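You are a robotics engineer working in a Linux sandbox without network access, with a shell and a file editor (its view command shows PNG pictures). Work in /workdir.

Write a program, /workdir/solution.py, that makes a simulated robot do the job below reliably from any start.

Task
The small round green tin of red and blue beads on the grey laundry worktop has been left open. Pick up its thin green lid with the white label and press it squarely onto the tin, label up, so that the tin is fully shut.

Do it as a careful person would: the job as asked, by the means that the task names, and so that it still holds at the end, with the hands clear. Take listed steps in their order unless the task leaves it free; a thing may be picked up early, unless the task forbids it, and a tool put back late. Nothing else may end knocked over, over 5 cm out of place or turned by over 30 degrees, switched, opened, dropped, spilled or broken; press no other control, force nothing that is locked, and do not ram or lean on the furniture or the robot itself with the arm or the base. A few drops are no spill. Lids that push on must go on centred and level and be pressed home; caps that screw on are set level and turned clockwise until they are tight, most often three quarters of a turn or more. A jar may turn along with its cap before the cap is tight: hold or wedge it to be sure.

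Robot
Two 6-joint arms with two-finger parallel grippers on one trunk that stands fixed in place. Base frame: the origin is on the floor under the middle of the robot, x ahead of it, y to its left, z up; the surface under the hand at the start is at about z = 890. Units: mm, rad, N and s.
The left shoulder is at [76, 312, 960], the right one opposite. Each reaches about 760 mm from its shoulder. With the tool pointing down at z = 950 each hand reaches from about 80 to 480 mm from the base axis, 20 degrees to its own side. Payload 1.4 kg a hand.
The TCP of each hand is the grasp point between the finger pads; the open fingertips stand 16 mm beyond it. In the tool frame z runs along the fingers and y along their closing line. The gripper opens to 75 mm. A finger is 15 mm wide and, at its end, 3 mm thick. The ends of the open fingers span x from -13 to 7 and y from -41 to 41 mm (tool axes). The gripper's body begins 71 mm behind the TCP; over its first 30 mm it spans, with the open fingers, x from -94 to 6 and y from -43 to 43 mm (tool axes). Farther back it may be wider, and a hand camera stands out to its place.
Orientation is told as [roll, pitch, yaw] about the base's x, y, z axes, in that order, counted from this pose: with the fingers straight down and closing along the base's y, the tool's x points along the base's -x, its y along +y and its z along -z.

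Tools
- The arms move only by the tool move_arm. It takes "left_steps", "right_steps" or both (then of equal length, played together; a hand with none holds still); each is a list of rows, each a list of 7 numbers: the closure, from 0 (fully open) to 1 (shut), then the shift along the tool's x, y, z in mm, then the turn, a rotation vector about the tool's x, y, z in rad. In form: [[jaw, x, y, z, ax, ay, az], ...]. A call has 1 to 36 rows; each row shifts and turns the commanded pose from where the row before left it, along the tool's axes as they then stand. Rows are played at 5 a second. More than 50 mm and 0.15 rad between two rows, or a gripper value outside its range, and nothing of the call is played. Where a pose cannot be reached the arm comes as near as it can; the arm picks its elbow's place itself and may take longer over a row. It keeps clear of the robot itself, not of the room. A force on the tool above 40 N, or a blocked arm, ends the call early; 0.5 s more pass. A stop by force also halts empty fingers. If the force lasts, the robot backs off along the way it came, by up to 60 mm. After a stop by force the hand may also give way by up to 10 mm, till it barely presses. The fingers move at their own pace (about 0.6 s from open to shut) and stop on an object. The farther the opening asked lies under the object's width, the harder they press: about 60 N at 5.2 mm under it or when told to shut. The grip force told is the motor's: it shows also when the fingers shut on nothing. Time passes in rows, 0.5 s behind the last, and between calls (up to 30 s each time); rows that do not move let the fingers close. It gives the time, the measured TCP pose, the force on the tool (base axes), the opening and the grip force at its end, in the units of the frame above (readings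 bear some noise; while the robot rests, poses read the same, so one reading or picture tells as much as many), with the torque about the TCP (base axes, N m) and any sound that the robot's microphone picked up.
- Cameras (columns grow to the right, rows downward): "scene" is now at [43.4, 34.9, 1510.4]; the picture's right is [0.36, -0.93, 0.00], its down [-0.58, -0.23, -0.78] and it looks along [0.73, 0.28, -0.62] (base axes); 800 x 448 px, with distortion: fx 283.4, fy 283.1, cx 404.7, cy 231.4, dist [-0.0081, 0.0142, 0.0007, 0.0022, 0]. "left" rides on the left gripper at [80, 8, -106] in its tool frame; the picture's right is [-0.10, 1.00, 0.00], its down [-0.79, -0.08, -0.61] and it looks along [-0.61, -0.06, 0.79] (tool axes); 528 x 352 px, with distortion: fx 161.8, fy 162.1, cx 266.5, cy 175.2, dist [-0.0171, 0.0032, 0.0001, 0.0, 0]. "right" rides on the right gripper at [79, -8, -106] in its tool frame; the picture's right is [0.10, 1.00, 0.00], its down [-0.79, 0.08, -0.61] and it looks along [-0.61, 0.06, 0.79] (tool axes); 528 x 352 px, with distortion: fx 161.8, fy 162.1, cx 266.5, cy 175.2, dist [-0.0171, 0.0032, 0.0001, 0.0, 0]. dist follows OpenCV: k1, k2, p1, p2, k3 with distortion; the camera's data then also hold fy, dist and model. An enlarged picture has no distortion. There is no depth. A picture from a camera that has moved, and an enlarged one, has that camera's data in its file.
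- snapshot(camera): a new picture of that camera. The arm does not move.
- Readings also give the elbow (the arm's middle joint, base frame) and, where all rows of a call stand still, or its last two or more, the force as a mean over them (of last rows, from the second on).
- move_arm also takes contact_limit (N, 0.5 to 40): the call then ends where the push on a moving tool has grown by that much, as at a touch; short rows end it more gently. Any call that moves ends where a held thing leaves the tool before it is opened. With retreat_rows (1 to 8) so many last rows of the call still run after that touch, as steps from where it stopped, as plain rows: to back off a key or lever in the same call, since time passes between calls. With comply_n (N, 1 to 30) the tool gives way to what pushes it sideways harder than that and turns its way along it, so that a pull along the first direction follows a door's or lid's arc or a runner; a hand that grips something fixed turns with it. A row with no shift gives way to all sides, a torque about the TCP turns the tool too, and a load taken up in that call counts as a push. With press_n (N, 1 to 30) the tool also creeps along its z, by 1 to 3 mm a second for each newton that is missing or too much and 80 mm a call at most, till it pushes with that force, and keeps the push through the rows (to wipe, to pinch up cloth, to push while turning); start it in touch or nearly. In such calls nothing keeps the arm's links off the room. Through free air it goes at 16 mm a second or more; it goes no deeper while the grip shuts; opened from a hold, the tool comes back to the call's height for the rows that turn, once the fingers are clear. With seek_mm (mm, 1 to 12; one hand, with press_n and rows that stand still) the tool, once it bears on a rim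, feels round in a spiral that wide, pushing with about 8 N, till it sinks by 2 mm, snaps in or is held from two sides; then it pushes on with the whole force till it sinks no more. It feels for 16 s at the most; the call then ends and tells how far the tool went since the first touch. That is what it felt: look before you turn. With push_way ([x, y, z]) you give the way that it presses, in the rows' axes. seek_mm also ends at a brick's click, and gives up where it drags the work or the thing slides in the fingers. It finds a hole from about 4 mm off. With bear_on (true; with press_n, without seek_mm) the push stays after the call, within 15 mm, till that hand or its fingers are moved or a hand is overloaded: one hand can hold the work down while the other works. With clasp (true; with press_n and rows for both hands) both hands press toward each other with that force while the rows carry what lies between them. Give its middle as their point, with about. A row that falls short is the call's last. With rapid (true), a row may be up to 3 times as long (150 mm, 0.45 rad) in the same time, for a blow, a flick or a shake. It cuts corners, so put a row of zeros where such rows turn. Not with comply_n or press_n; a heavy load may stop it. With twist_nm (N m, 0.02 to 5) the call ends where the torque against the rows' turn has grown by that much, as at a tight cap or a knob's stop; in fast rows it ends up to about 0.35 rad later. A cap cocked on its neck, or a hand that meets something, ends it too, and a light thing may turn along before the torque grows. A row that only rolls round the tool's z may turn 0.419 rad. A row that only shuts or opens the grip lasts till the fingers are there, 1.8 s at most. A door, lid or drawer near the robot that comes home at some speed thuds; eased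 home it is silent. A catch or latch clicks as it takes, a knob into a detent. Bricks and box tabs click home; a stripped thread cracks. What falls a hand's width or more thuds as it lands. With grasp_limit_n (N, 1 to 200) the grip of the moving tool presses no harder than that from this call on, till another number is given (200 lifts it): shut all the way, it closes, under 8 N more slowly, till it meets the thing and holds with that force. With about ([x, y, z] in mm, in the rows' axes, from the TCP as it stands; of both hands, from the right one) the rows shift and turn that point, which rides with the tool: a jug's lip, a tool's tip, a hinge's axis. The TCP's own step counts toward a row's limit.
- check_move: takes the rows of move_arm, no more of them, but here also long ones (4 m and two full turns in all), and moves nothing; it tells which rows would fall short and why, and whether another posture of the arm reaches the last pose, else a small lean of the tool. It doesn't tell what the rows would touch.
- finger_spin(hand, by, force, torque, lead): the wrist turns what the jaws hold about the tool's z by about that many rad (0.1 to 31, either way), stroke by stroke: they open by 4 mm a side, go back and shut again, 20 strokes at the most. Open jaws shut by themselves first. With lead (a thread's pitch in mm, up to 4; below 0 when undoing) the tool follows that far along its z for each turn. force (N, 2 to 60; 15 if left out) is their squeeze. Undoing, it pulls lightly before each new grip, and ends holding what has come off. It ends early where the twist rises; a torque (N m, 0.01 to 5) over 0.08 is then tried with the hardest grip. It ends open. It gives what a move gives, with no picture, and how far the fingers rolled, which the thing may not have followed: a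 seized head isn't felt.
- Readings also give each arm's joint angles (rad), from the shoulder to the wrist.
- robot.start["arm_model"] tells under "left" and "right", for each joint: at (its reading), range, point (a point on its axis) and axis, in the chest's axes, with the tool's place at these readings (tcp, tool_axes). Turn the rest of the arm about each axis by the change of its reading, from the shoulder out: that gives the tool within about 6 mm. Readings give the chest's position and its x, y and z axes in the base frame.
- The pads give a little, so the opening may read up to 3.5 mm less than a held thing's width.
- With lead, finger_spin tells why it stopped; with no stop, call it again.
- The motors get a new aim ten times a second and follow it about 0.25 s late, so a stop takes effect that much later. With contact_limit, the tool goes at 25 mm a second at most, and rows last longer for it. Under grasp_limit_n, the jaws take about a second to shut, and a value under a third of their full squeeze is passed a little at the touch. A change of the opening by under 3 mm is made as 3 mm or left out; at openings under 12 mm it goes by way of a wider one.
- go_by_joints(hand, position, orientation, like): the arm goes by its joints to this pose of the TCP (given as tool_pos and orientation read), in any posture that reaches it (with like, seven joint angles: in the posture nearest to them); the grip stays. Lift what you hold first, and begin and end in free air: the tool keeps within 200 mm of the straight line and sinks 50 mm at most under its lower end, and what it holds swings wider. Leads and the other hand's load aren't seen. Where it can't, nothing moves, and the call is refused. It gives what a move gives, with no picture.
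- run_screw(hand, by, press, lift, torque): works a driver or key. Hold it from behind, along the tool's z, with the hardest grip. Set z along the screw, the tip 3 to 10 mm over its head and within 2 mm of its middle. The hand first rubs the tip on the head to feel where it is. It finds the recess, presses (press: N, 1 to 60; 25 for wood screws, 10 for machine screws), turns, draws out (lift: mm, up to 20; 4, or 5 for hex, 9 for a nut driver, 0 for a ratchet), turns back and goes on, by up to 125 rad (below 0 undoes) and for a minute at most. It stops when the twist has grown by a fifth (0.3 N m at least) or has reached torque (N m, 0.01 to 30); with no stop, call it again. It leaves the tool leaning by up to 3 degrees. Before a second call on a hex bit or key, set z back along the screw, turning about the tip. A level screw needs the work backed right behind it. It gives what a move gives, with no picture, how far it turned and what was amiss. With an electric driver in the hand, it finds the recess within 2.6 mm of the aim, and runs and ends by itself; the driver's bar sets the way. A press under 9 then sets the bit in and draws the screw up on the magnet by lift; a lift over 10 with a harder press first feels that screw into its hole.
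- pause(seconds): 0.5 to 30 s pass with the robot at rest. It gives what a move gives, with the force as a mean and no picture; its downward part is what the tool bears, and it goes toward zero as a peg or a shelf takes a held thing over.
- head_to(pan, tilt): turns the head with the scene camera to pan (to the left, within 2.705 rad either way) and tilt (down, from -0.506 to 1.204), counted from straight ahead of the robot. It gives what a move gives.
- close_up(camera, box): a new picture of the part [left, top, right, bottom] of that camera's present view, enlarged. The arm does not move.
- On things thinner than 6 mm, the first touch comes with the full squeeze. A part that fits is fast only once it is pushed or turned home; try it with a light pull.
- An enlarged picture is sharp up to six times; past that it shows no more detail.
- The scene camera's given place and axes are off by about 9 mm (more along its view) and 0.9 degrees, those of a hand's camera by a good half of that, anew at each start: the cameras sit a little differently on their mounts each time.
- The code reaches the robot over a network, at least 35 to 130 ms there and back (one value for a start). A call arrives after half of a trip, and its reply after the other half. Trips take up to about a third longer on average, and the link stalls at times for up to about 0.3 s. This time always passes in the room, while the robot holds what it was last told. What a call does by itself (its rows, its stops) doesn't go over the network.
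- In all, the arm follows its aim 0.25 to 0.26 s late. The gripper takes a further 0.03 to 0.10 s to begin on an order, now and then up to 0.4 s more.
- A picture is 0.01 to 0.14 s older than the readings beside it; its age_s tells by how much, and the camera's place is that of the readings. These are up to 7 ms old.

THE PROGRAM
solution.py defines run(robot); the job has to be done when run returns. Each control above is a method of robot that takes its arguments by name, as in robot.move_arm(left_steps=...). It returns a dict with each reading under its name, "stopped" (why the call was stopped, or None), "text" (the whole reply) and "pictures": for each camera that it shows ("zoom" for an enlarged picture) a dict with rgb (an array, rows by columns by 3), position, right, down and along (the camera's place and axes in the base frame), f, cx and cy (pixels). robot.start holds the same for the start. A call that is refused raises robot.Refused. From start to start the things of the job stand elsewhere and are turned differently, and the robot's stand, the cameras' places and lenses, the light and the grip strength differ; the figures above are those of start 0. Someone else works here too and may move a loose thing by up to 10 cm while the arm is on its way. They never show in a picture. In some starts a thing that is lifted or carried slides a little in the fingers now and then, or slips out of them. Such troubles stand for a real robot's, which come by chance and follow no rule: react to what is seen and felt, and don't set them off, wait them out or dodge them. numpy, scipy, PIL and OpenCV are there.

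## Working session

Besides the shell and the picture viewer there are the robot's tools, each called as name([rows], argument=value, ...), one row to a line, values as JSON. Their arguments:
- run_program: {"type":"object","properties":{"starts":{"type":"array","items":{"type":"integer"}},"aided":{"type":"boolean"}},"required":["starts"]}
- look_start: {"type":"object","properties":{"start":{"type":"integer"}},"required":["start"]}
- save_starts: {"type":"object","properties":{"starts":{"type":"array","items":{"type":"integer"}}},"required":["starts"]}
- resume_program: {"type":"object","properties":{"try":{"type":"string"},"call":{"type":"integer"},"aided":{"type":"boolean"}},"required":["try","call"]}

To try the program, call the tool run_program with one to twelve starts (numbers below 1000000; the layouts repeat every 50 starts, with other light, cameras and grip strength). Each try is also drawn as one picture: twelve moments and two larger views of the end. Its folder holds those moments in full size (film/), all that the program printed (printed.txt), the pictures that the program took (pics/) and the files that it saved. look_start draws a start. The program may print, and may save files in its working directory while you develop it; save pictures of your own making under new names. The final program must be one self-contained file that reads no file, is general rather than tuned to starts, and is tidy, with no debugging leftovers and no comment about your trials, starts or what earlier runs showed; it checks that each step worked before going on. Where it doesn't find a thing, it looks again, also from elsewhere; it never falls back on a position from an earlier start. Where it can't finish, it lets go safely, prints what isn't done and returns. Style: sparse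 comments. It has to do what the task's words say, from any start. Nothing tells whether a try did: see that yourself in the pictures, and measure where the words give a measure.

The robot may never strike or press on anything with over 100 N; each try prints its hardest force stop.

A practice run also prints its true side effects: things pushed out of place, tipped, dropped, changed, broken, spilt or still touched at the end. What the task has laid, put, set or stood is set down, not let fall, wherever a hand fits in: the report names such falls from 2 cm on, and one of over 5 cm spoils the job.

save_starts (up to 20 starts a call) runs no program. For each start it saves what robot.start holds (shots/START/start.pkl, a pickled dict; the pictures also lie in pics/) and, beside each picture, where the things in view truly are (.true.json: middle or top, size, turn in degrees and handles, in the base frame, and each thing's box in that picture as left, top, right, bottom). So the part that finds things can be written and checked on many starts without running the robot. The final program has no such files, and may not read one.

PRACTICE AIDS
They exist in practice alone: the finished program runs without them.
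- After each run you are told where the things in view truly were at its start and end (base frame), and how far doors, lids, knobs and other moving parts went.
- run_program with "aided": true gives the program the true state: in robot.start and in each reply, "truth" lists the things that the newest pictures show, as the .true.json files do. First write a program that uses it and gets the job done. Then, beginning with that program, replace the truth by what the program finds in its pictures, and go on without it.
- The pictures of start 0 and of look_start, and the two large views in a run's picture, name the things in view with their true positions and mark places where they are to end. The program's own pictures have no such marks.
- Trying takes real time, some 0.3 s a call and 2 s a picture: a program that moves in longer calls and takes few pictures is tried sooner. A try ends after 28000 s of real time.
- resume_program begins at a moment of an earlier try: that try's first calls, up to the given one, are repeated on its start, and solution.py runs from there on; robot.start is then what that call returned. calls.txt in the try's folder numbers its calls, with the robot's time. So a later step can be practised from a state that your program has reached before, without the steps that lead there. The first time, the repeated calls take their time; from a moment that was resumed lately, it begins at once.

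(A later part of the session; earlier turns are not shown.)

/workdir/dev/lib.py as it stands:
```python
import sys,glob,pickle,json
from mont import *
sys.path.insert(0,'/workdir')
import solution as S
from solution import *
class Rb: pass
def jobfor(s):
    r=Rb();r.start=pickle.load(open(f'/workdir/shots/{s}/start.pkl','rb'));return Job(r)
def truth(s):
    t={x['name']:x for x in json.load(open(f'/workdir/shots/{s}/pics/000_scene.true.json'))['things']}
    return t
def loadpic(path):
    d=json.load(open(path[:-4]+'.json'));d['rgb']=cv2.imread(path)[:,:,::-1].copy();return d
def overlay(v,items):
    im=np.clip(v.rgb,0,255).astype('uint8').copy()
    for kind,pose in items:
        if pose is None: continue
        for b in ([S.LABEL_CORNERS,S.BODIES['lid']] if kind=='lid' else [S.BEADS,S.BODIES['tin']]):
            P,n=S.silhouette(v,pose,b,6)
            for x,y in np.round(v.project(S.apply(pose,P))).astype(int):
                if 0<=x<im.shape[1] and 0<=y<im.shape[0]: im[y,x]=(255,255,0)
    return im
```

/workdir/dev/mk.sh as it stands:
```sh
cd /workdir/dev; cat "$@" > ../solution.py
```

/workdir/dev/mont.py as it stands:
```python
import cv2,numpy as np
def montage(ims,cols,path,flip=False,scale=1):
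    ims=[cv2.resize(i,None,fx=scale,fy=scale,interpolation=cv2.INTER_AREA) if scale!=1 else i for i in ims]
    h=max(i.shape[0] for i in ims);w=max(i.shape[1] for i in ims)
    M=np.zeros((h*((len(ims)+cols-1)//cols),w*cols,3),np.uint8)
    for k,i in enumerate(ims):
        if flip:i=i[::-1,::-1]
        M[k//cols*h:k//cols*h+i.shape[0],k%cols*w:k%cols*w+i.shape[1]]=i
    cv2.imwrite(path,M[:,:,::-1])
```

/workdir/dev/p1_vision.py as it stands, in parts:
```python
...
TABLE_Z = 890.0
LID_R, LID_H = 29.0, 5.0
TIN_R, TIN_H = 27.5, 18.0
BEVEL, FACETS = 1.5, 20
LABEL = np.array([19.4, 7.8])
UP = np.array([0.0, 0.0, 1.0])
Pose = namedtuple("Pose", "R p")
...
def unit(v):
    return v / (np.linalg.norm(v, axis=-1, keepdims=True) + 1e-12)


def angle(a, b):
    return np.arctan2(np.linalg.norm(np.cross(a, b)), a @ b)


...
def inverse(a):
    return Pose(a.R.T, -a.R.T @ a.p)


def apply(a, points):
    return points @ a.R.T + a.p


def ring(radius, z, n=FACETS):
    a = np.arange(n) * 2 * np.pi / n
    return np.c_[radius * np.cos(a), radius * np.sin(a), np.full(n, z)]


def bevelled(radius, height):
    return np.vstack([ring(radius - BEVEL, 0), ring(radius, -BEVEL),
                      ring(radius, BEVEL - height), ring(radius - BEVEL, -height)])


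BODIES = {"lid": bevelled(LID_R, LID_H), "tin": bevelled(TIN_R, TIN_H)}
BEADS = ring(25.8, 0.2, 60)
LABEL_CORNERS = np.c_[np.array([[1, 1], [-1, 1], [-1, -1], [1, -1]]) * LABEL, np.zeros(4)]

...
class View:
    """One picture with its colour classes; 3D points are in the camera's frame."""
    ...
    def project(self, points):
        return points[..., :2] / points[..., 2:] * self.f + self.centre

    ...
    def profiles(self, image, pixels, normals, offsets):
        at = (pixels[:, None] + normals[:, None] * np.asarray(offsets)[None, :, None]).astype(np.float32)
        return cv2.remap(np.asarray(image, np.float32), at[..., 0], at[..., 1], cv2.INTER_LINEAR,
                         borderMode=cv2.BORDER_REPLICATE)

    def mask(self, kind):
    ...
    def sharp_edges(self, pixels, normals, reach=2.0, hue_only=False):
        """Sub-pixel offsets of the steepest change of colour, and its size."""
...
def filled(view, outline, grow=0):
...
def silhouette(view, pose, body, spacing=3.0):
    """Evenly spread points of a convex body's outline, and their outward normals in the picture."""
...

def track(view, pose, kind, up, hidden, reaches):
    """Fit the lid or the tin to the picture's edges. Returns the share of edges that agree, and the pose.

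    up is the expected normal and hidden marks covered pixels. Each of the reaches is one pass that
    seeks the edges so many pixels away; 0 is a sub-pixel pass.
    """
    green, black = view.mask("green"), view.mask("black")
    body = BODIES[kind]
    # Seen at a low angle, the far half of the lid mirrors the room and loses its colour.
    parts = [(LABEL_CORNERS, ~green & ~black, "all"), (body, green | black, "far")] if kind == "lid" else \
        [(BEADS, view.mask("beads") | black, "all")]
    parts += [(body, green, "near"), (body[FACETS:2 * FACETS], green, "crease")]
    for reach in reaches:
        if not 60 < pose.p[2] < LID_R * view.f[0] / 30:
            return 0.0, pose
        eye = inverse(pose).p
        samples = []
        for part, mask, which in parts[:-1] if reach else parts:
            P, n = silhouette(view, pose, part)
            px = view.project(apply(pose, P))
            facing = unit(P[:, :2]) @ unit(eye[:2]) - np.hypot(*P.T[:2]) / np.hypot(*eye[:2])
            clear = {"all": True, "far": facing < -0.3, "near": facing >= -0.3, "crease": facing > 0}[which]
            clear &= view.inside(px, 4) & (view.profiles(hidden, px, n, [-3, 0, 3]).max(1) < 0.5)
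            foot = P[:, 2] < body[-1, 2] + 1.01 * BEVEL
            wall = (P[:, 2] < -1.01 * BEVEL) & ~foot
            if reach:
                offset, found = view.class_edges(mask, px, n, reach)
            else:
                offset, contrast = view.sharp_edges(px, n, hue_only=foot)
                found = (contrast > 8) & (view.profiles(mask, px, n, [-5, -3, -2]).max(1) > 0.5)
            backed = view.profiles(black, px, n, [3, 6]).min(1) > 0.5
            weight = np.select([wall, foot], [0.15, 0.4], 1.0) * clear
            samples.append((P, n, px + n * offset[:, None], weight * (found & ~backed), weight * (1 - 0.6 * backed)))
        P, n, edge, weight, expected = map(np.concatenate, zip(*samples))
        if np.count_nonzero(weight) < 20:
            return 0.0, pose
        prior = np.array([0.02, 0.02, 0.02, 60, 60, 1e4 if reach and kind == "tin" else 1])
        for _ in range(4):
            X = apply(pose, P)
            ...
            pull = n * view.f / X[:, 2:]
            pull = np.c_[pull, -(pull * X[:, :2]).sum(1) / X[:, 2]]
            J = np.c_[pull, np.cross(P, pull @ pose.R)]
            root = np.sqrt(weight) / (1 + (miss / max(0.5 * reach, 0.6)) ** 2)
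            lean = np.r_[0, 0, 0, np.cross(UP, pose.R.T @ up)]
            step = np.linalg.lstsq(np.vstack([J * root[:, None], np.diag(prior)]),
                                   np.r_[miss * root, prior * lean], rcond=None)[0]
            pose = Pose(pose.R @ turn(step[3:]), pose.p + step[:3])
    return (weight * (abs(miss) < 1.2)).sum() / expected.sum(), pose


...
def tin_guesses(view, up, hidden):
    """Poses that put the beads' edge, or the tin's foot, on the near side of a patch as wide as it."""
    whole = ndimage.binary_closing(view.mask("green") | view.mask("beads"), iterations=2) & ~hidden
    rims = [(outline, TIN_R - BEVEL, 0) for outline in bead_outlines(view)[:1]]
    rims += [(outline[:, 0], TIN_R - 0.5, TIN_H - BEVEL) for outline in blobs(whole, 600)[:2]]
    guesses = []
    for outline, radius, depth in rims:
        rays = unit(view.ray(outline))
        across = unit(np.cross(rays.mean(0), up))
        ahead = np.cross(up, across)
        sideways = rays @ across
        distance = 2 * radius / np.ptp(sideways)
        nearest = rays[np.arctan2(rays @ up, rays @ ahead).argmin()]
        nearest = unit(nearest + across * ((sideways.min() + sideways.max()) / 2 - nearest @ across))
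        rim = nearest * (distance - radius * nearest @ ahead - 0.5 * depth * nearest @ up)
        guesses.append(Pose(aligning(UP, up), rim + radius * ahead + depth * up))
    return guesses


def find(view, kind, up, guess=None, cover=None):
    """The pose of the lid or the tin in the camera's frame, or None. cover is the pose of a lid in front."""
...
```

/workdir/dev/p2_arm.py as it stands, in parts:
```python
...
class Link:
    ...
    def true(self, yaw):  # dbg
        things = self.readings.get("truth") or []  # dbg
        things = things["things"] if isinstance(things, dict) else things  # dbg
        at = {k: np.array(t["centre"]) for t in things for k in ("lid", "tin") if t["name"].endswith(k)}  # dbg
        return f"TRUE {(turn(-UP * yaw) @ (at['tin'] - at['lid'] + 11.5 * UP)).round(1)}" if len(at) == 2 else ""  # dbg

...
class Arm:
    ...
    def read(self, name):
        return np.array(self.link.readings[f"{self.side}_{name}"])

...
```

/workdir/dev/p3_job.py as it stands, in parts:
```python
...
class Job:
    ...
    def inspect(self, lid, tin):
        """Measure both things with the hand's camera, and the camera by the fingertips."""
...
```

```bash
cd /workdir/dev; cat > ds.py <<'E'
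from lib import *
def load(f):
    d=pickle.load(open(f,'rb'))
    d['picture']['rgb']=cv2.imdecode(d['picture']['rgb'],1)
    for k in ('near','cover','seen','camera','mount'): d[k]=d[k] and Pose(*d[k])
    t=d['truth'] or []; t=t['things'] if isinstance(t,dict) else t
    d['at']={k:np.array(x['centre'])+UP*(2.5 if k=='lid' else 9) for x in t for k in('lid','tin') if x['name'].endswith(k)}
    if 'lid' in d['at'] and abs(d['at']['lid'][2]-894.5)<0.1: d['at']['lid'][2]=895
    d['file']=f
    return d
def dumps(pat): return [load(f) for f in sorted(glob.glob(f'/workdir/runs/{pat}/m*.pkl'))]
E
cat > an18.py <<'E'
from ds import *
from scipy.optimize import least_squares
rows=[]
for run in sorted(glob.glob('../runs/027_start*')):
    D=dumps(run.split('/')[-1])
    for a,b in zip(D,D[1:]):
        if a['kind']=='lid' and b['kind']=='tin' and a['seen'] and b['seen'] and np.allclose(a['mount'].p,b['mount'].p) and np.linalg.norm(a['camera'].p-b['camera'].p)<15 and b['clock']-a['clock']<0.9:
            at={**a['at'],**b['at']}
            if len(at)==2: rows.append((run[-7:],a,b,at))
for name,a,b,at in rows:
    if a['jaw']==0 and at['lid'][2]<900:
        l,t=a['seen'],b['seen'];n=unit(l.R[:,2]+t.R[:,2]);d=t.p-l.p;T=at['tin']-at['lid']
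        def res(x):
            d=x[1]*t.p-x[0]*l.p
            return [np.linalg.norm(d)-np.linalg.norm(T),d@n-T[2]]
        x=least_squares(res,[1,1]).x
        print(name,'dist',np.linalg.norm(d).round(1),np.linalg.norm(T).round(1),'dz',(d@n).round(1),T[2],'ranges',np.linalg.norm(l.p).round(),np.linalg.norm(t.p).round(),'scales',x.round(3),'tilt',np.degrees(angle(l.R[:,2],t.R[:,2])).round(1))
import collections
by=collections.defaultdict(list)
for name,a,b,at in rows:
    if a['jaw']==1:
        l,t=a['seen'],b['seen'];T=b['camera'].R.T@(at['tin']-at['lid']);e=t.p-l.p-T;ray=unit(t.p)
        if np.linalg.norm(T)>11: by[name].append([e@ray,np.linalg.norm(np.cross(e,ray)),np.linalg.norm(t.p)])
for k,v in by.items(): print(k,len(v),np.median(v,0).round(2),np.std(v,0).round(2))
E
python an18.py; python - <<'E'
import json,glob
for f in sorted(glob.glob('/workdir/shots/*/pics/000_scene.true.json'))[:14]:
    print(f.split('/')[3],[(t['size'],t['yaw']) for t in json.load(open(f))['things'] if 'tin' in t['name']])
E
```

```text
_start0 dist 99.1 98.9 dz 9.5 13.0 ranges 238.0 293.0 scales [1.038 1.018] tilt 0.1
_start1 dist 164.0 168.7 dz 9.0 13.0 ranges 250.0 228.0 scales [1.036 1.012] tilt 0.2
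start11 dist 163.3 162.6 dz 9.1 13.0 ranges 240.0 364.0 scales [1.039 1.016] tilt 0.1
start12 dist 121.8 121.6 dz 5.1 13.0 ranges 312.0 330.0 scales [1.034 0.986] tilt 0.5
_start2 dist 98.9 102.1 dz 9.0 13.0 ranges 324.0 317.0 scales [1.036 1.01 ] tilt 0.1
_start4 dist 173.3 171.0 dz 7.4 13.0 ranges 244.0 351.0 scales [1.041 1.006] tilt 0.3
_start4 dist 173.9 171.7 dz 7.4 13.0 ranges 244.0 351.0 scales [1.041 1.006] tilt 0.2
_start5 dist 172.0 172.0 dz 8.2 13.0 ranges 245.0 337.0 scales [1.041 1.011] tilt 0.1
_start7 dist 237.9 241.0 dz 8.4 13.0 ranges 232.0 323.0 scales [1.039 1.011] tilt 0.1
_start0 4 [  2.11   0.55 146.85] [0.19 0.38 0.47]
_start1 4 [  2.62   0.65 152.37] [0.29 0.24 2.03]
start11 9 [  3.04   0.31 145.21] [0.45 0.29 0.75]
start12 6 [  2.48   0.96 146.16] [1.02 0.44 4.44]
_start2 5 [  3.36   0.77 147.48] [0.61 0.28 2.54]
_start4 18 [  2.5    0.62 134.55] [0.73 0.23 2.08]
_start5 3 [  3.54   1.31 146.45] [0.35 0.2  7.89]
_start7 2 [  3.     0.63 145.12] [0.4  0.43 1.84]
0 [([56.0, 55.0, 18.0], 16.0), ([60.0, 58.0, 5.0], 90.0)]
1 [([56.0, 55.0, 18.0], -101.0), ([60.0, 58.0, 5.0], 90.0)]
10 [([56.0, 55.0, 18.0], -164.0), ([60.0, 58.0, 5.0], 90.0)]
11 [([56.0, 55.0, 18.0], -41.0), ([60.0, 58.0, 5.0], 90.0)]
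12 [([56.0, 55.0, 18.0], -35.0), ([60.0, 58.0, 5.0], 90.0)]
13 [([56.0, 55.0, 18.0], 71.0), ([60.0, 58.0, 5.0], 90.0)]
14 [([56.0, 55.0, 18.0], 72.0), ([60.0, 58.0, 5.0], 90.0)]
15 [([56.0, 55.0, 18.0], -62.0), ([60.0, 58.0, 5.0], 90.0)]
16 [([56.0, 55.0, 18.0], 148.0), ([60.0, 58.0, 5.0], 90.0)]
17 [([56.0, 55.0, 18.0], -167.0), ([60.0, 58.0, 5.0], 90.0)]
18 [([56.0, 55.0, 18.0], 50.0), ([60.0, 58.0, 5.0], 90.0)]
19 [([56.0, 55.0, 18.0], 92.0), ([60.0, 58.0, 5.0], 90.0)]
2 [([56.0, 55.0, 18.0], -105.0), ([60.0, 58.0, 5.0], 90.0)]
20 [([56.0, 55.0, 18.0], -136.0), ([60.0, 58.0, 5.0], 90.0)]
```

```bash
cd /workdir/dev; nproc; cat > an19.py <<'E'
from ds import *
import inspect, multiprocessing as mp
src=inspect.getsource(S.track).replace("(abs(miss) < 1.2)","np.exp(-(miss/0.6)**2)").replace("def track","def soft")
exec(src,S.__dict__)
D=[d for d in dumps('027_start*') if d['seen'] and d['share']>0.75]
L=[d for d in D if d['kind']=='lid'][::4];T=[d for d in D if d['kind']=='tin'][::2]
for d in L+T:
    d['v']=v=View(d['picture']);d['hid']=filled(v,v.project(apply(d['cover'],BODIES['lid'])),3) if d['cover'] else np.zeros(v.size[::-1],bool)
print(len(L),len(T))
base=dict(LID_H=5,TIN_H=18,BEVEL=1.5,LX=20.07,LY=8.07,BR=26.27,BZ=0.2,LZ=0)
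def score(job):
    kind,key,val=job;P={**base,key:val}
    S.BEVEL=P['BEVEL'];S.LID_R=30;S.BODIES['lid']=S.bevelled(30,P['LID_H']);S.BODIES['tin']=S.bevelled(28,P['TIN_H']);S.BEADS=S.ring(P['BR'],P['BZ'],60)
    S.LABEL_CORNERS=np.c_[np.array([[1,1],[-1,1],[-1,-1],[1,-1]])*[P['LX'],P['LY']],np.full(4,P['LZ'])]
    k=30/29 if kind=='lid' else 28/27.5
    return np.mean([S.soft(d['v'],Pose(d['seen'].R,d['seen'].p*k),kind,d['seen'].R[:,2],d['hid'],(0,0,0,0))[0] for d in (L if kind=='lid' else T)])
jobs=[('lid','LID_H',[4.8,5,5.2,5.4]),('lid','BEVEL',[1.25,1.4,1.5,1.6,1.75]),('lid','LX',[19.7,19.9,20.07,20.3]),('lid','LY',[7.8,7.95,8.07,8.2]),('lid','LZ',[-0.1,0,0.1,0.2,0.3]),
 ('tin','TIN_H',[17.6,17.8,18,18.2,18.4]),('tin','BEVEL',[1.25,1.4,1.5,1.6,1.75]),('tin','BR',[25.9,26.1,26.27,26.4,26.5]),('tin','BZ',[0,0.1,0.2,0.3,0.5])]
with mp.Pool(4) as p:
    for kind,key,vals in jobs: print(kind,key,dict(zip(vals,np.round(p.map(score,[(kind,key,v) for v in vals]),3).tolist())))
E
OMP_NUM_THREADS=1 python an19.py
```

```text
2
29 33
lid LID_H {4.8: 0.747, 5: 0.745, 5.2: 0.749, 5.4: 0.759}
lid BEVEL {1.25: 0.528, 1.4: 0.661, 1.5: 0.745, 1.6: 0.759, 1.75: 0.665}
lid LX {19.7: 0.689, 19.9: 0.724, 20.07: 0.745, 20.3: 0.715}
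lid LY {7.8: 0.645, 7.95: 0.718, 8.07: 0.745, 8.2: 0.711}
lid LZ {-0.1: 0.622, 0: 0.745, 0.1: 0.766, 0.2: 0.67, 0.3: 0.571}
tin TIN_H {17.6: 0.651, 17.8: 0.653, 18: 0.647, 18.2: 0.632, 18.4: 0.617}
tin BEVEL {1.25: 0.588, 1.4: 0.662, 1.5: 0.647, 1.6: 0.598, 1.75: 0.513}
tin BR {25.9: 0.531, 26.1: 0.587, 26.27: 0.647, 26.4: 0.658, 26.5: 0.637}
tin BZ {0: 0.658, 0.1: 0.678, 0.2: 0.647, 0.3: 0.594, 0.5: 0.533}
```

```bash
cd /workdir/dev; cat > an20.py <<'E'
from ds import *
import inspect, multiprocessing as mp, time
src=inspect.getsource(S.track).replace("(abs(miss) < 1.2)","np.exp(-(miss/0.6)**2)").replace("def track","def soft").replace("foot = P[:, 2] < body[-1, 2] + 1.01 * BEVEL","foot = P[:, 2] < body[2*FACETS, 2] + 0.01").replace("P[:, 2] < -1.01 * BEVEL","P[:, 2] < body[FACETS,2]-0.01")
exec(src,S.__dict__)
kind=sys.argv[1]
D=[d for d in dumps('027_start*') if d['seen'] and d['share']>0.75 and d['kind']==kind][::4 if kind=='lid' else 2]
for d in D:
    d['v']=v=View(d['picture']);d['hid']=filled(v,v.project(apply(d['cover'],BODIES['lid'])),3) if d['cover'] else np.zeros(v.size[::-1],bool)
    m={k:v.mask(k) for k in('green','black','beads')};v.mask=m.get
R=30 if kind=='lid' else 28
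P=dict(H=5,bh=1.5,bv=1.5,fh=1.5,fv=1.5,LX=20.07,LY=8.07,LZ=0.05) if kind=='lid' else dict(H=18,bh=1.45,bv=1.45,fh=1.5,fv=1.5,BR=26.35,BZ=0.1)
def score(P):
    S.LID_R=30;S.BODIES[kind]=np.vstack([ring(R-P['bh'],0),ring(R,-P['bv']),ring(R,P['fv']-P['H']),ring(R-P['fh'],-P['H'])])
    if kind=='tin': S.BEADS=S.ring(P['BR'],P['BZ'],60)
    else: S.LABEL_CORNERS=np.c_[np.array([[1,1],[-1,1],[-1,-1],[1,-1]])*[P['LX'],P['LY']],np.full(4,P['LZ'])]
    k=30/29 if kind=='lid' else 28/27.5
    return np.mean([S.soft(d['v'],Pose(d['seen'].R,d['seen'].p*k),kind,d['seen'].R[:,2],d['hid'],(0,0,0))[0] for d in D])
best=score(P);t0=time.time()
for step in (0.1,0.1,0.05,0.05):
    for key in P:
        for sg in (1,-1):
            moved=False
            while time.time()-t0<500:
                Q={**P,key:round(P[key]+sg*step,3)};s=score(Q)
                if s<=best+0.0005: break
                P,best,moved=Q,s,True
            if moved: break
    print(kind,round(best,3),P,round(time.time()-t0),flush=True)
E
export OMP_NUM_THREADS=1; python an20.py lid & python an20.py tin; wait
```

```text
tin 0.702 {'H': 17.9, 'bh': 1.45, 'bv': 1.55, 'fh': 2.1, 'fv': 1.4, 'BR': 26.35, 'BZ': 0.1} 15
lid 0.792 {'H': 5.4, 'bh': 1.5, 'bv': 1.5, 'fh': 1.9, 'fv': 1.4, 'LX': 20.07, 'LY': 8.07, 'LZ': 0.05} 19
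tin 0.703 {'H': 17.9, 'bh': 1.45, 'bv': 1.55, 'fh': 2.2, 'fv': 1.4, 'BR': 26.35, 'BZ': 0.1} 24
tin 0.71 {'H': 17.9, 'bh': 1.45, 'bv': 1.55, 'fh': 2.2, 'fv': 1.4, 'BR': 26.3, 'BZ': 0.05} 36
lid 0.81 {'H': 5.4, 'bh': 1.5, 'bv': 1.5, 'fh': 3.3, 'fv': 1.4, 'LX': 20.07, 'LY': 8.07, 'LZ': 0.05} 43
tin 0.713 {'H': 17.9, 'bh': 1.45, 'bv': 1.55, 'fh': 2.25, 'fv': 1.4, 'BR': 26.25, 'BZ': 0.05} 47
lid 0.812 {'H': 5.4, 'bh': 1.55, 'bv': 1.5, 'fh': 3.3, 'fv': 1.4, 'LX': 20.07, 'LY': 8.12, 'LZ': 0.05} 58
lid 0.812 {'H': 5.4, 'bh': 1.55, 'bv': 1.5, 'fh': 3.3, 'fv': 1.4, 'LX': 20.07, 'LY': 8.12, 'LZ': 0.05} 72
```

```bash
cd /workdir/dev; python - <<'E'
s=open('p1_vision.py').read()
s=s.replace("LID_R, LID_H = 29.0, 5.0","LID_R, LID_H = 30.0, 5.0").replace("TIN_R, TIN_H = 27.5, 18.0","TIN_R, TIN_H = 28.0, 18.0").replace("LABEL = np.array([19.4, 7.8])","LABEL = np.array([20.07, 8.1])")
s=s.replace('''def bevelled(radius, height):
    return np.vstack([ring(radius - BEVEL, 0), ring(radius, -BEVEL),
                      ring(radius, BEVEL - height), ring(radius - BEVEL, -height)])


BODIES = {"lid": bevelled(LID_R, LID_H), "tin": bevelled(TIN_R, TIN_H)}
BEADS = ring(25.8, 0.2, 60)
LABEL_CORNERS = np.c_[np.array([[1, 1], [-1, 1], [-1, -1], [1, -1]]) * LABEL, np.zeros(4)]''','''def bevelled(radius, height, foot):
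    return np.vstack([ring(radius - BEVEL, 0), ring(radius, -BEVEL),
                      ring(radius, foot - height), ring(radius - 2.3, -height)])


BODIES = {"lid": bevelled(LID_R, LID_H, 1.0), "tin": bevelled(TIN_R, TIN_H, 1.5)}
BEADS = ring(26.28, 0.06, 60)
LABEL_CORNERS = np.c_[np.array([[1, 1], [-1, 1], [-1, -1], [1, -1]]) * LABEL, np.full(4, 0.05)]''')
open('p1_vision.py','w').write(s)
E
sh mk.sh p1_vision.py p2_arm.py p3_job.py
cat > an21.py <<'E'
from ds import *
import collections, multiprocessing as mp
K={'lid':30/29,'tin':28/27.5}
def sc(p,k,run): return p and (Pose(p.R,p.p*K[k]) if int(run[:3])<=27 else p)
def redo(d):
    run=d['file'].split('/')[-2];v=View(d['picture']);near=sc(d['near'],d['kind'],run)
    d['new']=find(v,d['kind'],near.R[:,2] if near else d['camera'].R.T@UP,near,sc(d['cover'],'lid',run));d['sh']=find.share;d['picture']=None
    d['new']=d['new'] and tuple(d['new'])
    return {k:(tuple(x) if isinstance(x,Pose) else x) for k,x in d.items()}
def one(run):
    D=[redo(d) for d in dumps(run)];out=[];held=[];ins=[];seat=[]
    for d in D:
        for k in('new','camera','mount'): d[k]=d[k] and Pose(*d[k])
    for a,b in zip(D,D[1:]):
        at={**a['at'],**b['at']}
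        if a['kind']=='lid' and b['kind']=='tin' and a['new'] and b['new'] and b['clock']-a['clock']<0.9 and len(at)==2:
            l,t=a['new'],b['new'];T=at['tin']-at['lid'];d=t.p-l.p;ray=unit(t.p)
            if a['jaw']==0 and at['lid'][2]<900: ins.append([np.linalg.norm(d)-np.linalg.norm(T),d@unit(l.R[:,2]+t.R[:,2])-T[2]])
            elif np.linalg.norm(T)>11: held.append((d-b['camera'].R.T@T)@ray)
            else: seat.append([(d-b['camera'].R.T@T)@ray,-d@l.R[:,2]])
    lost=[(d['file'][-8:-4],d['kind'],round(d['sh'],2)) for d in D if not d['new']]
    return f"{run} table {np.round(ins,1).tolist()} held {np.median(held):.1f} [{min(held):.1f} {max(held):.1f}] n{len(held)} seat {np.round(seat,1).tolist()} minsh {min(d['sh'] for d in D if d['kind']=='lid'):.2f} mean {np.mean([d['sh'] for d in D]):.2f} lost {lost}"
if __name__=='__main__':
    runs=[r.split('/')[-1] for p in sys.argv[1:] for r in sorted(glob.glob('../runs/'+p))]
    with mp.Pool(2) as p:
        for o in p.imap(one,runs): print(o,flush=True)
E
OMP_NUM_THREADS=1 python an21.py '027_*'
```

```text
027_start0 table [[-0.1, -0.2]] held -0.1 [-0.3 0.4] n4 seat [[-0.3, 6.8], [0.3, 5.9]] minsh 0.90 mean 0.93 lost []
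027_start1 table [[0.1, -1.1]] held 0.2 [-0.1 0.6] n4 seat [[-0.2, 6.9], [-0.2, 5.5]] minsh 0.88 mean 0.92 lost []
027_start11 table [[0.3, -0.4]] held 0.6 [0.2 0.9] n9 seat [[1.5, 7.8], [2.3, 7.1]] minsh 0.81 mean 0.89 lost []
027_start12 table [[-0.6, 0.7]] held 0.3 [-0.4 2.5] n6 seat [[1.4, 6.2], [1.5, 6.5], [-0.0, 5.5]] minsh 0.82 mean 0.88 lost []
027_start2 table [[-0.1, -1.2]] held 0.5 [-0.0 1.2] n5 seat [[-0.1, 6.3], [2.3, 7.0]] minsh 0.85 mean 0.85 lost [('m002', 'tin', 0.0)]
027_start4 table [[-0.6, 0.1], [0.7, -0.7]] held 0.1 [-1.9 1.2] n18 seat [[1.2, 5.9], [3.0, 6.3], [1.0, 7.5], [1.2, 6.2]] minsh 0.29 mean 0.72 lost [('m044', 'lid', np.float64(0.35)), ('m045', 'lid', np.float64(0.29)), ('m048', 'tin', 0.0)]
027_start5 table [[1.4, -1.4]] held 0.8 [-0.0 1.3] n3 seat [[0.9, 6.2], [-0.1, 5.6]] minsh 0.72 mean 0.88 lost []
027_start7 table [[0.7, -1.1]] held 0.3 [0.2 0.5] n2 seat [[0.2, 6.5], [0.4, 5.9]] minsh 0.89 mean 0.93 lost []
```

```bash
cd /workdir/dev; cat > sd.py <<'E'
from ds import *
from an21 import sc
ims=[]
for a in sys.argv[1:]:
    run,ns=a.split(':')
    for n in ns.split(','):
        d=load(f'../runs/{run}/m{int(n):03d}.pkl');v=View(d['picture']);near=sc(d['near'],d['kind'],run);cover=sc(d['cover'],'lid',run)
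        p=find(v,d['kind'],near.R[:,2] if near else d['camera'].R.T@UP,near,cover);print(run,n,d['kind'],round(find.share,2),p and p.p.round(1),near and near.p.round(1))
        im=overlay(v,[(d['kind'],p or near)]);ims.append((np.clip(im/255,0,1)**0.75*255).astype('uint8'))
montage(ims,2,'../pics/a.png',flip=True,scale=1.3)
E
python sd.py 027_start4:44,45,48,30 027_start2:2 027_start11:20
```

```text
027_start4 44 lid 0.35 None [ -6.   -9.6 135. ]
027_start4 45 lid 0.29 None [ -6.   -9.6 135. ]
027_start4 48 tin 0.0 None [-14.5 -17.7 275.9]
027_start4 30 lid 0.6 [ -6.   -9.8 134.8] [ -6.1  -9.7 134.9]
027_start2 2 tin 0.0 None [-15.4  22.4 288.9]
027_start11 20 lid 0.87 [ -2.9 -11.4 143.8] [ -3.  -11.4 143.9]
```

View /workdir/pics/a.png

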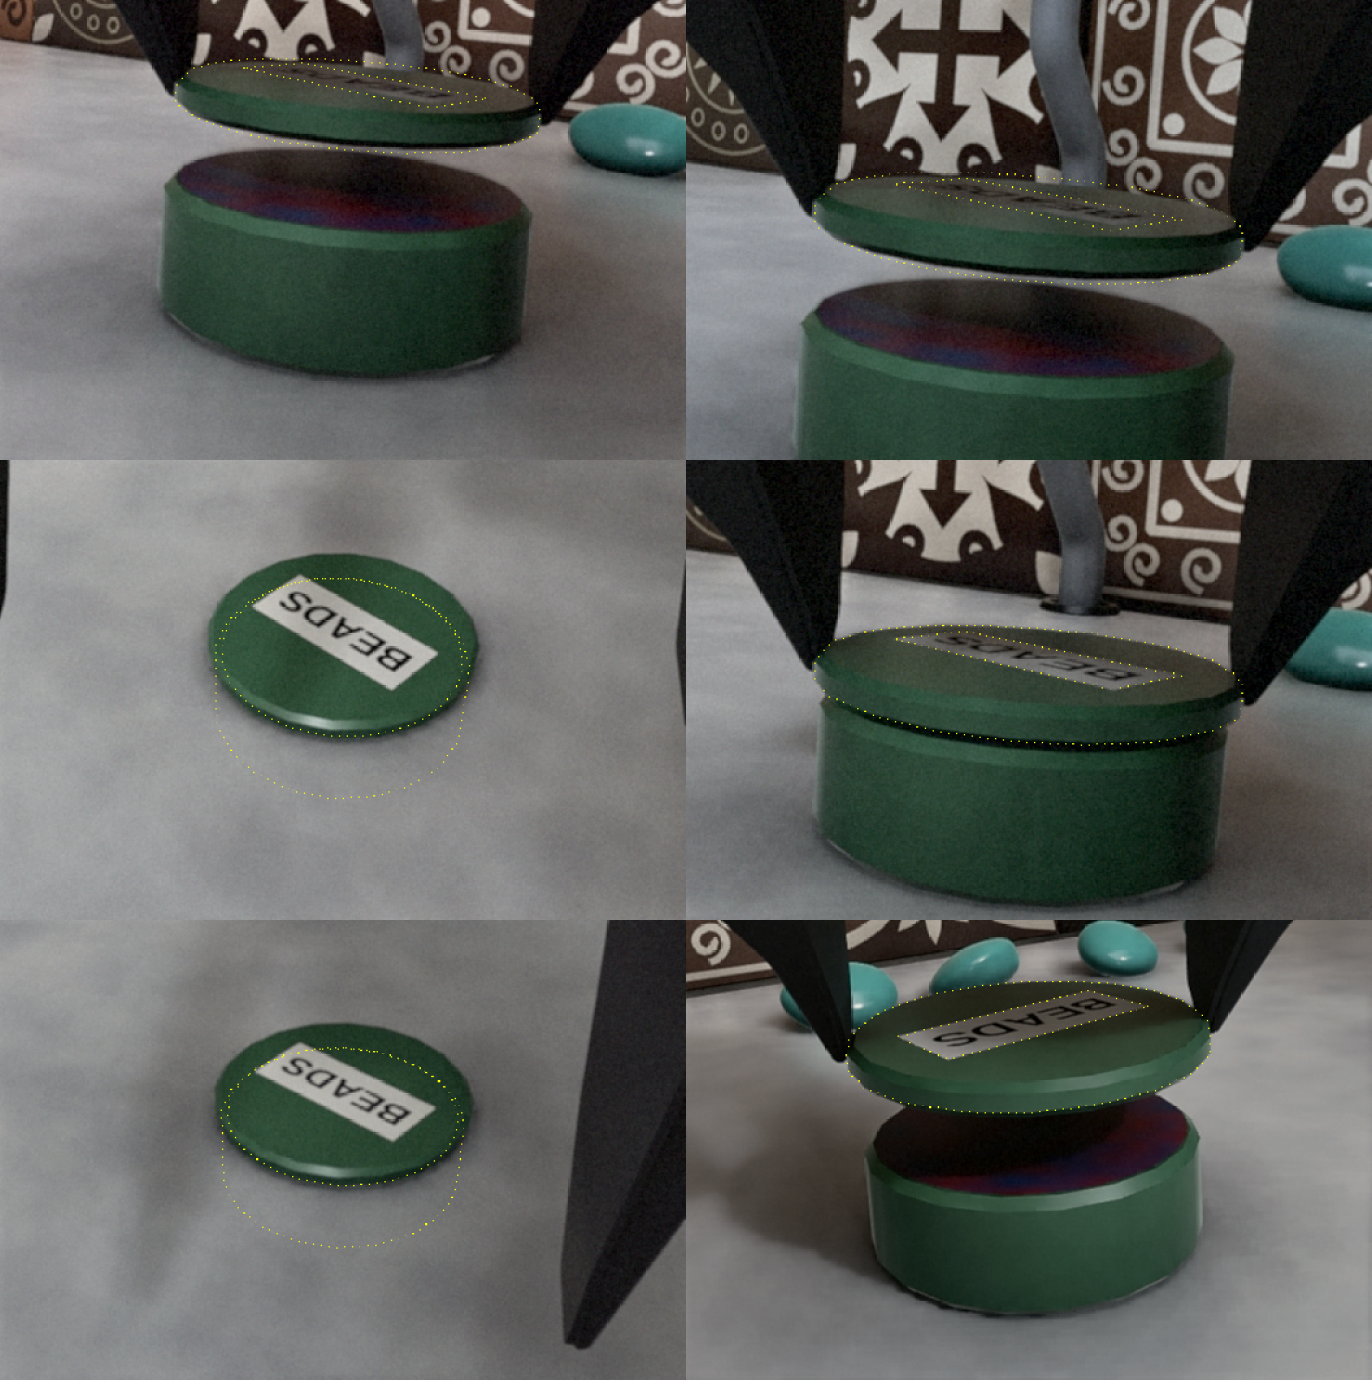

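```bash
cd /workdir/dev; cp p1_vision.py old/p1_v27.py; python - <<'E'
s=open('p1_vision.py').read()
s=s.replace('''def bevelled(radius, height, foot):
    return np.vstack([ring(radius - BEVEL, 0), ring(radius, -BEVEL),
                      ring(radius, foot - height), ring(radius - 2.3, -height)])


BODIES = {"lid": bevelled(LID_R, LID_H, 1.0), "tin": bevelled(TIN_R, TIN_H, 1.5)}''','''def bevelled(radius, height):
    """The top and the wall, without the dark underside."""
    return np.vstack([ring(radius - BEVEL, 0), ring(radius, -BEVEL), ring(radius, -height)])


BODIES = {"lid": bevelled(LID_R, LID_H - 1.0), "tin": bevelled(TIN_R, TIN_H - BEVEL)}''')
a=s.index("    # Seen at a low angle, the far half"); b=s.index("    for reach in reaches:")
s=s[:a]+'''    parts = [(body, green, "near"), (body[FACETS:2 * FACETS], green, "crease")]
    if kind == "lid":
        # Seen at a low angle, the lid's top mirrors the room and loses its colour.
        parts += [(LABEL_CORNERS, ~green & ~black, "all"), (body, green | black, "far"), (body[:FACETS], green, "crease")]
    else:
        parts += [(BEADS, view.mask("beads") | black, "all")]
'''+s[b:]
s=s.replace('''        for part, mask, which in parts[:-1] if reach else parts:
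''','''        for part, mask, which in parts:
            if reach and which == "crease":
                continue
''')
s=s.replace("foot = P[:, 2] < body[-1, 2] + 1.01 * BEVEL","foot = P[:, 2] < body[-1, 2] + 0.01")
s=s.replace('''                found = (contrast > 8) & (view.profiles(mask, px, n, [-5, -3, -2]).max(1) > 0.5)
''','''                beside = [-3, 3] if which == "crease" else [-5, -3, -2]
                found = (contrast > 8) & (view.profiles(mask, px, n, beside).max(1) > 0.5)
''')
open('p1_vision.py','w').write(s)
E
sh mk.sh p1_vision.py p2_arm.py p3_job.py; OMP_NUM_THREADS=1 python an21.py '027_*'
```

```text
027_start0 table [[-0.1, -0.2]] held -0.1 [-0.3 0.3] n4 seat [[-0.2, 6.8], [0.3, 5.9]] minsh 0.73 mean 0.82 lost []
027_start1 table [[0.1, -1.2]] held 0.3 [-0.1 0.7] n4 seat [[-0.2, 6.9], [-0.0, 5.7]] minsh 0.70 mean 0.81 lost []
027_start11 table [[0.2, -0.4]] held 0.5 [0.2 0.9] n9 seat [[-0.3, 6.8], [-0.0, 5.6]] minsh 0.64 mean 0.79 lost []
027_start12 table [[-0.6, 0.6]] held 0.3 [-0.4 2.6] n6 seat [[1.1, 6.0], [0.6, 6.0], [0.4, 5.8]] minsh 0.69 mean 0.79 lost []
027_start2 table [[-0.1, -1.3]] held 0.6 [0.0 1.3] n5 seat [[-0.2, 6.2], [2.3, 7.0]] minsh 0.69 mean 0.76 lost [('m002', 'tin', 0.0)]
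027_start4 table [[-1.2, 0.4], [0.5, -0.6]] held -0.6 [-1.6 0.2] n18 seat [[-0.7, 5.3], [0.3, 5.6], [-1.1, 6.8], [0.6, 5.9]] minsh 0.41 mean 0.70 lost [('m048', 'tin', 0.0)]
027_start5 table [[1.1, -1.3]] held 1.1 [0.5 1.5] n3 seat [[-0.1, 5.7], [0.0, 5.7]] minsh 0.65 mean 0.78 lost []
027_start7 table [[0.7, -1.2]] held 0.5 [0.4 0.6] n2 seat [[0.3, 6.6], [0.5, 6.0]] minsh 0.72 mean 0.83 lost []
```

```bash
cd /workdir/dev; cat > an22.py <<'E'
from ds import *
from an21 import sc
for run in ('027_start0','027_start1','027_start2','027_start11','027_start5','027_start4'):
    D=[d for d in dumps(run) if d['kind']=='lid' and d['jaw']==1 and d['seen']]
    for d in D[2:3]+D[-1:]:
        v=View(d['picture']);p=find(v,'lid',d['near'].R[:,2],sc(d['near'],'lid',run));eye=inverse(p).p;o=[]
        for name,part in (('top',BODIES['lid'][:20]),('mid',BODIES['lid'][20:40]),('low',BODIES['lid'][40:])):
            P,n=silhouette(v,p,part);px=v.project(apply(p,P));f=unit(P[:,:2])@unit(eye[:2])-np.hypot(*P.T[:2])/np.hypot(*eye[:2])>0
            off,c=v.sharp_edges(px[f],n[f],hue_only=name=='low');o.append(f"{name} c {np.median(c):.0f} found {np.mean(c>8):.2f} off {np.median(off[c>8]) if (c>8).any() else 0:.1f} ok {np.mean(abs(off[c>8])<1.2):.2f}")
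        print(run[-7:],round(find.share,2),' | '.join(o))
E
python an22.py 2>&1 | grep -v Warn
```

```text
_start0 0.76 top c 33 found 0.92 off 1.6 ok 0.08 | mid c 32 found 1.00 off 0.0 ok 0.98 | low c 42 found 1.00 off 0.1 ok 0.99
_start0 0.75 top c 37 found 0.91 off 2.1 ok 0.04 | mid c 40 found 1.00 off 0.0 ok 0.95 | low c 37 found 0.91 off 0.2 ok 0.97
_start1 0.72 top c 31 found 0.84 off 1.5 ok 0.08 | mid c 26 found 0.84 off 0.0 ok 0.96 | low c 34 found 1.00 off -0.0 ok 1.00
_start1 0.7 top c 28 found 0.81 off 2.1 ok 0.02 | mid c 26 found 0.90 off 0.0 ok 0.98 | low c 24 found 0.88 off 0.2 ok 0.96
_start2 0.8 top c 25 found 0.75 off 1.1 ok 0.71 | mid c 23 found 0.79 off -0.1 ok 0.96 | low c 28 found 0.99 off 0.1 ok 0.89
_start2 0.69 top c 21 found 0.80 off 1.7 ok 0.11 | mid c 21 found 0.76 off -0.1 ok 0.95 | low c 21 found 0.94 off 0.5 ok 0.86
start11 0.72 top c 24 found 0.81 off 1.3 ok 0.20 | mid c 16 found 0.91 off -0.1 ok 1.00 | low c 26 found 0.99 off 0.4 ok 0.92
start11 0.68 top c 22 found 0.92 off 1.9 ok 0.01 | mid c 17 found 0.89 off -0.1 ok 0.99 | low c 16 found 0.95 off 0.3 ok 0.88
_start5 0.71 top c 29 found 1.00 off 0.9 ok 0.76 | mid c 16 found 0.83 off -1.0 ok 0.62 | low c 34 found 0.91 off 0.1 ok 0.74
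_start5 0.65 top c 26 found 0.97 off 1.9 ok 0.04 | mid c 20 found 0.80 off -0.1 ok 0.96 | low c 26 found 0.82 off 0.3 ok 0.99
_start4 0.6 top c 14 found 0.99 off 0.7 ok 0.71 | mid c 10 found 0.55 off -0.7 ok 0.70 | low c 28 found 1.00 off -0.1 ok 0.83
_start4 0.49 top c 15 found 0.98 off 1.6 ok 0.19 | mid c 10 found 0.59 off -0.2 ok 0.93 | low c 20 found 0.97 off 0.2 ok 0.87
```

```bash
cd /workdir/dev; python - <<'E'
s=open('p1_vision.py').read()
s=s.replace('''def bevelled(radius, height):
    """The top and the wall, without the dark underside."""
    return np.vstack([ring(radius - BEVEL, 0), ring(radius, -BEVEL), ring(radius, -height)])


BODIES = {"lid": bevelled(LID_R, LID_H - 1.0), "tin": bevelled(TIN_R, TIN_H - BEVEL)}''','''def bevelled(radius, height, bevel):
    """The top and the wall, without the dark underside."""
    return np.vstack([ring(radius - bevel, 0), ring(radius, -bevel), ring(radius, bevel - height)])


BODIES = {"lid": bevelled(LID_R, LID_H, 1.25), "tin": bevelled(TIN_R, TIN_H, 1.5)}''')
s=s.replace("BEVEL, FACETS = 1.5, 20","FACETS = 20")
s=s.replace("wall = (P[:, 2] < -1.01 * BEVEL) & ~foot","wall = (P[:, 2] < body[FACETS, 2] - 0.01) & ~foot")
s=s.replace("np.full(4, 0.05)","np.full(4, 0.3)")
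s=s.replace("(outline, TIN_R - BEVEL, 0)","(outline, BEADS[0, 0], 0)").replace("TIN_R - 0.5, TIN_H - BEVEL)","TIN_R - 0.5, -BODIES[\"tin\"][-1, 2])")
open('p1_vision.py','w').write(s)
s=open('an20.py').read()
s=s.replace("P=dict(H=5,bh=1.5,bv=1.5,fh=1.5,fv=1.5,LX=20.07,LY=8.07,LZ=0.05) if kind=='lid' else dict(H=18,bh=1.45,bv=1.45,fh=1.5,fv=1.5,BR=26.35,BZ=0.1)","P=dict(H=3.75,bh=1.25,bv=1.25,LX=20.07,LY=8.1,LZ=0.3) if kind=='lid' else dict(H=16.5,bh=1.5,bv=1.5,BR=26.28,BZ=0.06)")
s=s.replace("ring(R,P['fv']-P['H']),ring(R-P['fh'],-P['H'])]","ring(R,-P['H'])]").replace("S.soft(d['v'],Pose(d['seen'].R,d['seen'].p*k),kind,d['seen'].R[:,2],d['hid'],(0,0,0))","S.soft(d['v'],Pose(d['seen'].R,d['seen'].p*k),kind,d['seen'].R[:,2],d['hid'],(0,0,0,0,0))")
open('an20.py','w').write(s)
E
sh mk.sh p1_vision.py p2_arm.py p3_job.py; grep -n BEVEL ../solution.py; export OMP_NUM_THREADS=1; python an20.py lid & python an20.py tin; wait; python an21.py '027_*'
```

```text
tin 0.715 {'H': 16.5, 'bh': 1.4, 'bv': 1.5, 'BR': 26.18, 'BZ': 0.06} 15
lid 0.785 {'H': 3.75, 'bh': 1.25, 'bv': 1.25, 'LX': 20.07, 'LY': 8.1, 'LZ': 0.2} 23
tin 0.715 {'H': 16.5, 'bh': 1.4, 'bv': 1.5, 'BR': 26.18, 'BZ': 0.06} 28
tin 0.718 {'H': 16.5, 'bh': 1.4, 'bv': 1.5, 'BR': 26.23, 'BZ': 0.06} 43
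lid 0.789 {'H': 3.75, 'bh': 1.35, 'bv': 1.25, 'LX': 19.97, 'LY': 8.1, 'LZ': 0.2} 49
tin 0.718 {'H': 16.5, 'bh': 1.4, 'bv': 1.5, 'BR': 26.23, 'BZ': 0.06} 55
lid 0.801 {'H': 3.75, 'bh': 1.3, 'bv': 1.25, 'LX': 20.02, 'LY': 8.05, 'LZ': 0.25} 77
lid 0.804 {'H': 3.75, 'bh': 1.3, 'bv': 1.25, 'LX': 20.07, 'LY': 8.1, 'LZ': 0.25} 99
027_start0 table [[-0.1, 0.1]] held -0.3 [-0.4 0.1] n4 seat [[-0.4, 6.6], [0.1, 5.6]] minsh 0.92 mean 0.94 lost []
027_start1 table [[0.1, -0.8]] held 0.0 [-0.3 0.5] n4 seat [[-0.4, 6.7], [-0.2, 5.4]] minsh 0.86 mean 0.91 lost []
027_start11 table [[0.1, -0.0]] held 0.5 [0.1 0.8] n9 seat [[-0.3, 6.7], [-0.2, 5.4]] minsh 0.83 mean 0.89 lost []
027_start12 table [[-0.5, 0.9]] held 0.2 [-0.5 2.4] n6 seat [[0.8, 5.8], [0.3, 5.7], [-0.3, 5.1]] minsh 0.82 mean 0.87 lost []
027_start2 table [[0.0, -0.9]] held 0.6 [-0.0 1.1] n5 seat [[-0.5, 6.0], [2.1, 6.8]] minsh 0.81 mean 0.82 lost [('m002', 'tin', 0.0)]
027_start4 table [[-1.1, 0.7], [0.8, -0.5]] held -0.0 [-0.6 1.1] n18 seat [[-0.5, 5.1], [1.1, 5.5], [-0.9, 6.6], [0.2, 5.6]] minsh 0.44 mean 0.76 lost [('m048', 'tin', 0.0)]
027_start5 table [[1.2, -0.9]] held 0.6 [0.0 1.1] n3 seat [[-0.1, 5.6], [-0.1, 5.5]] minsh 0.78 mean 0.89 lost []
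027_start7 table [[0.7, -0.8]] held 0.2 [0.0 0.3] n2 seat [[0.2, 6.4], [0.2, 5.7]] minsh 0.90 mean 0.92 lost []
```

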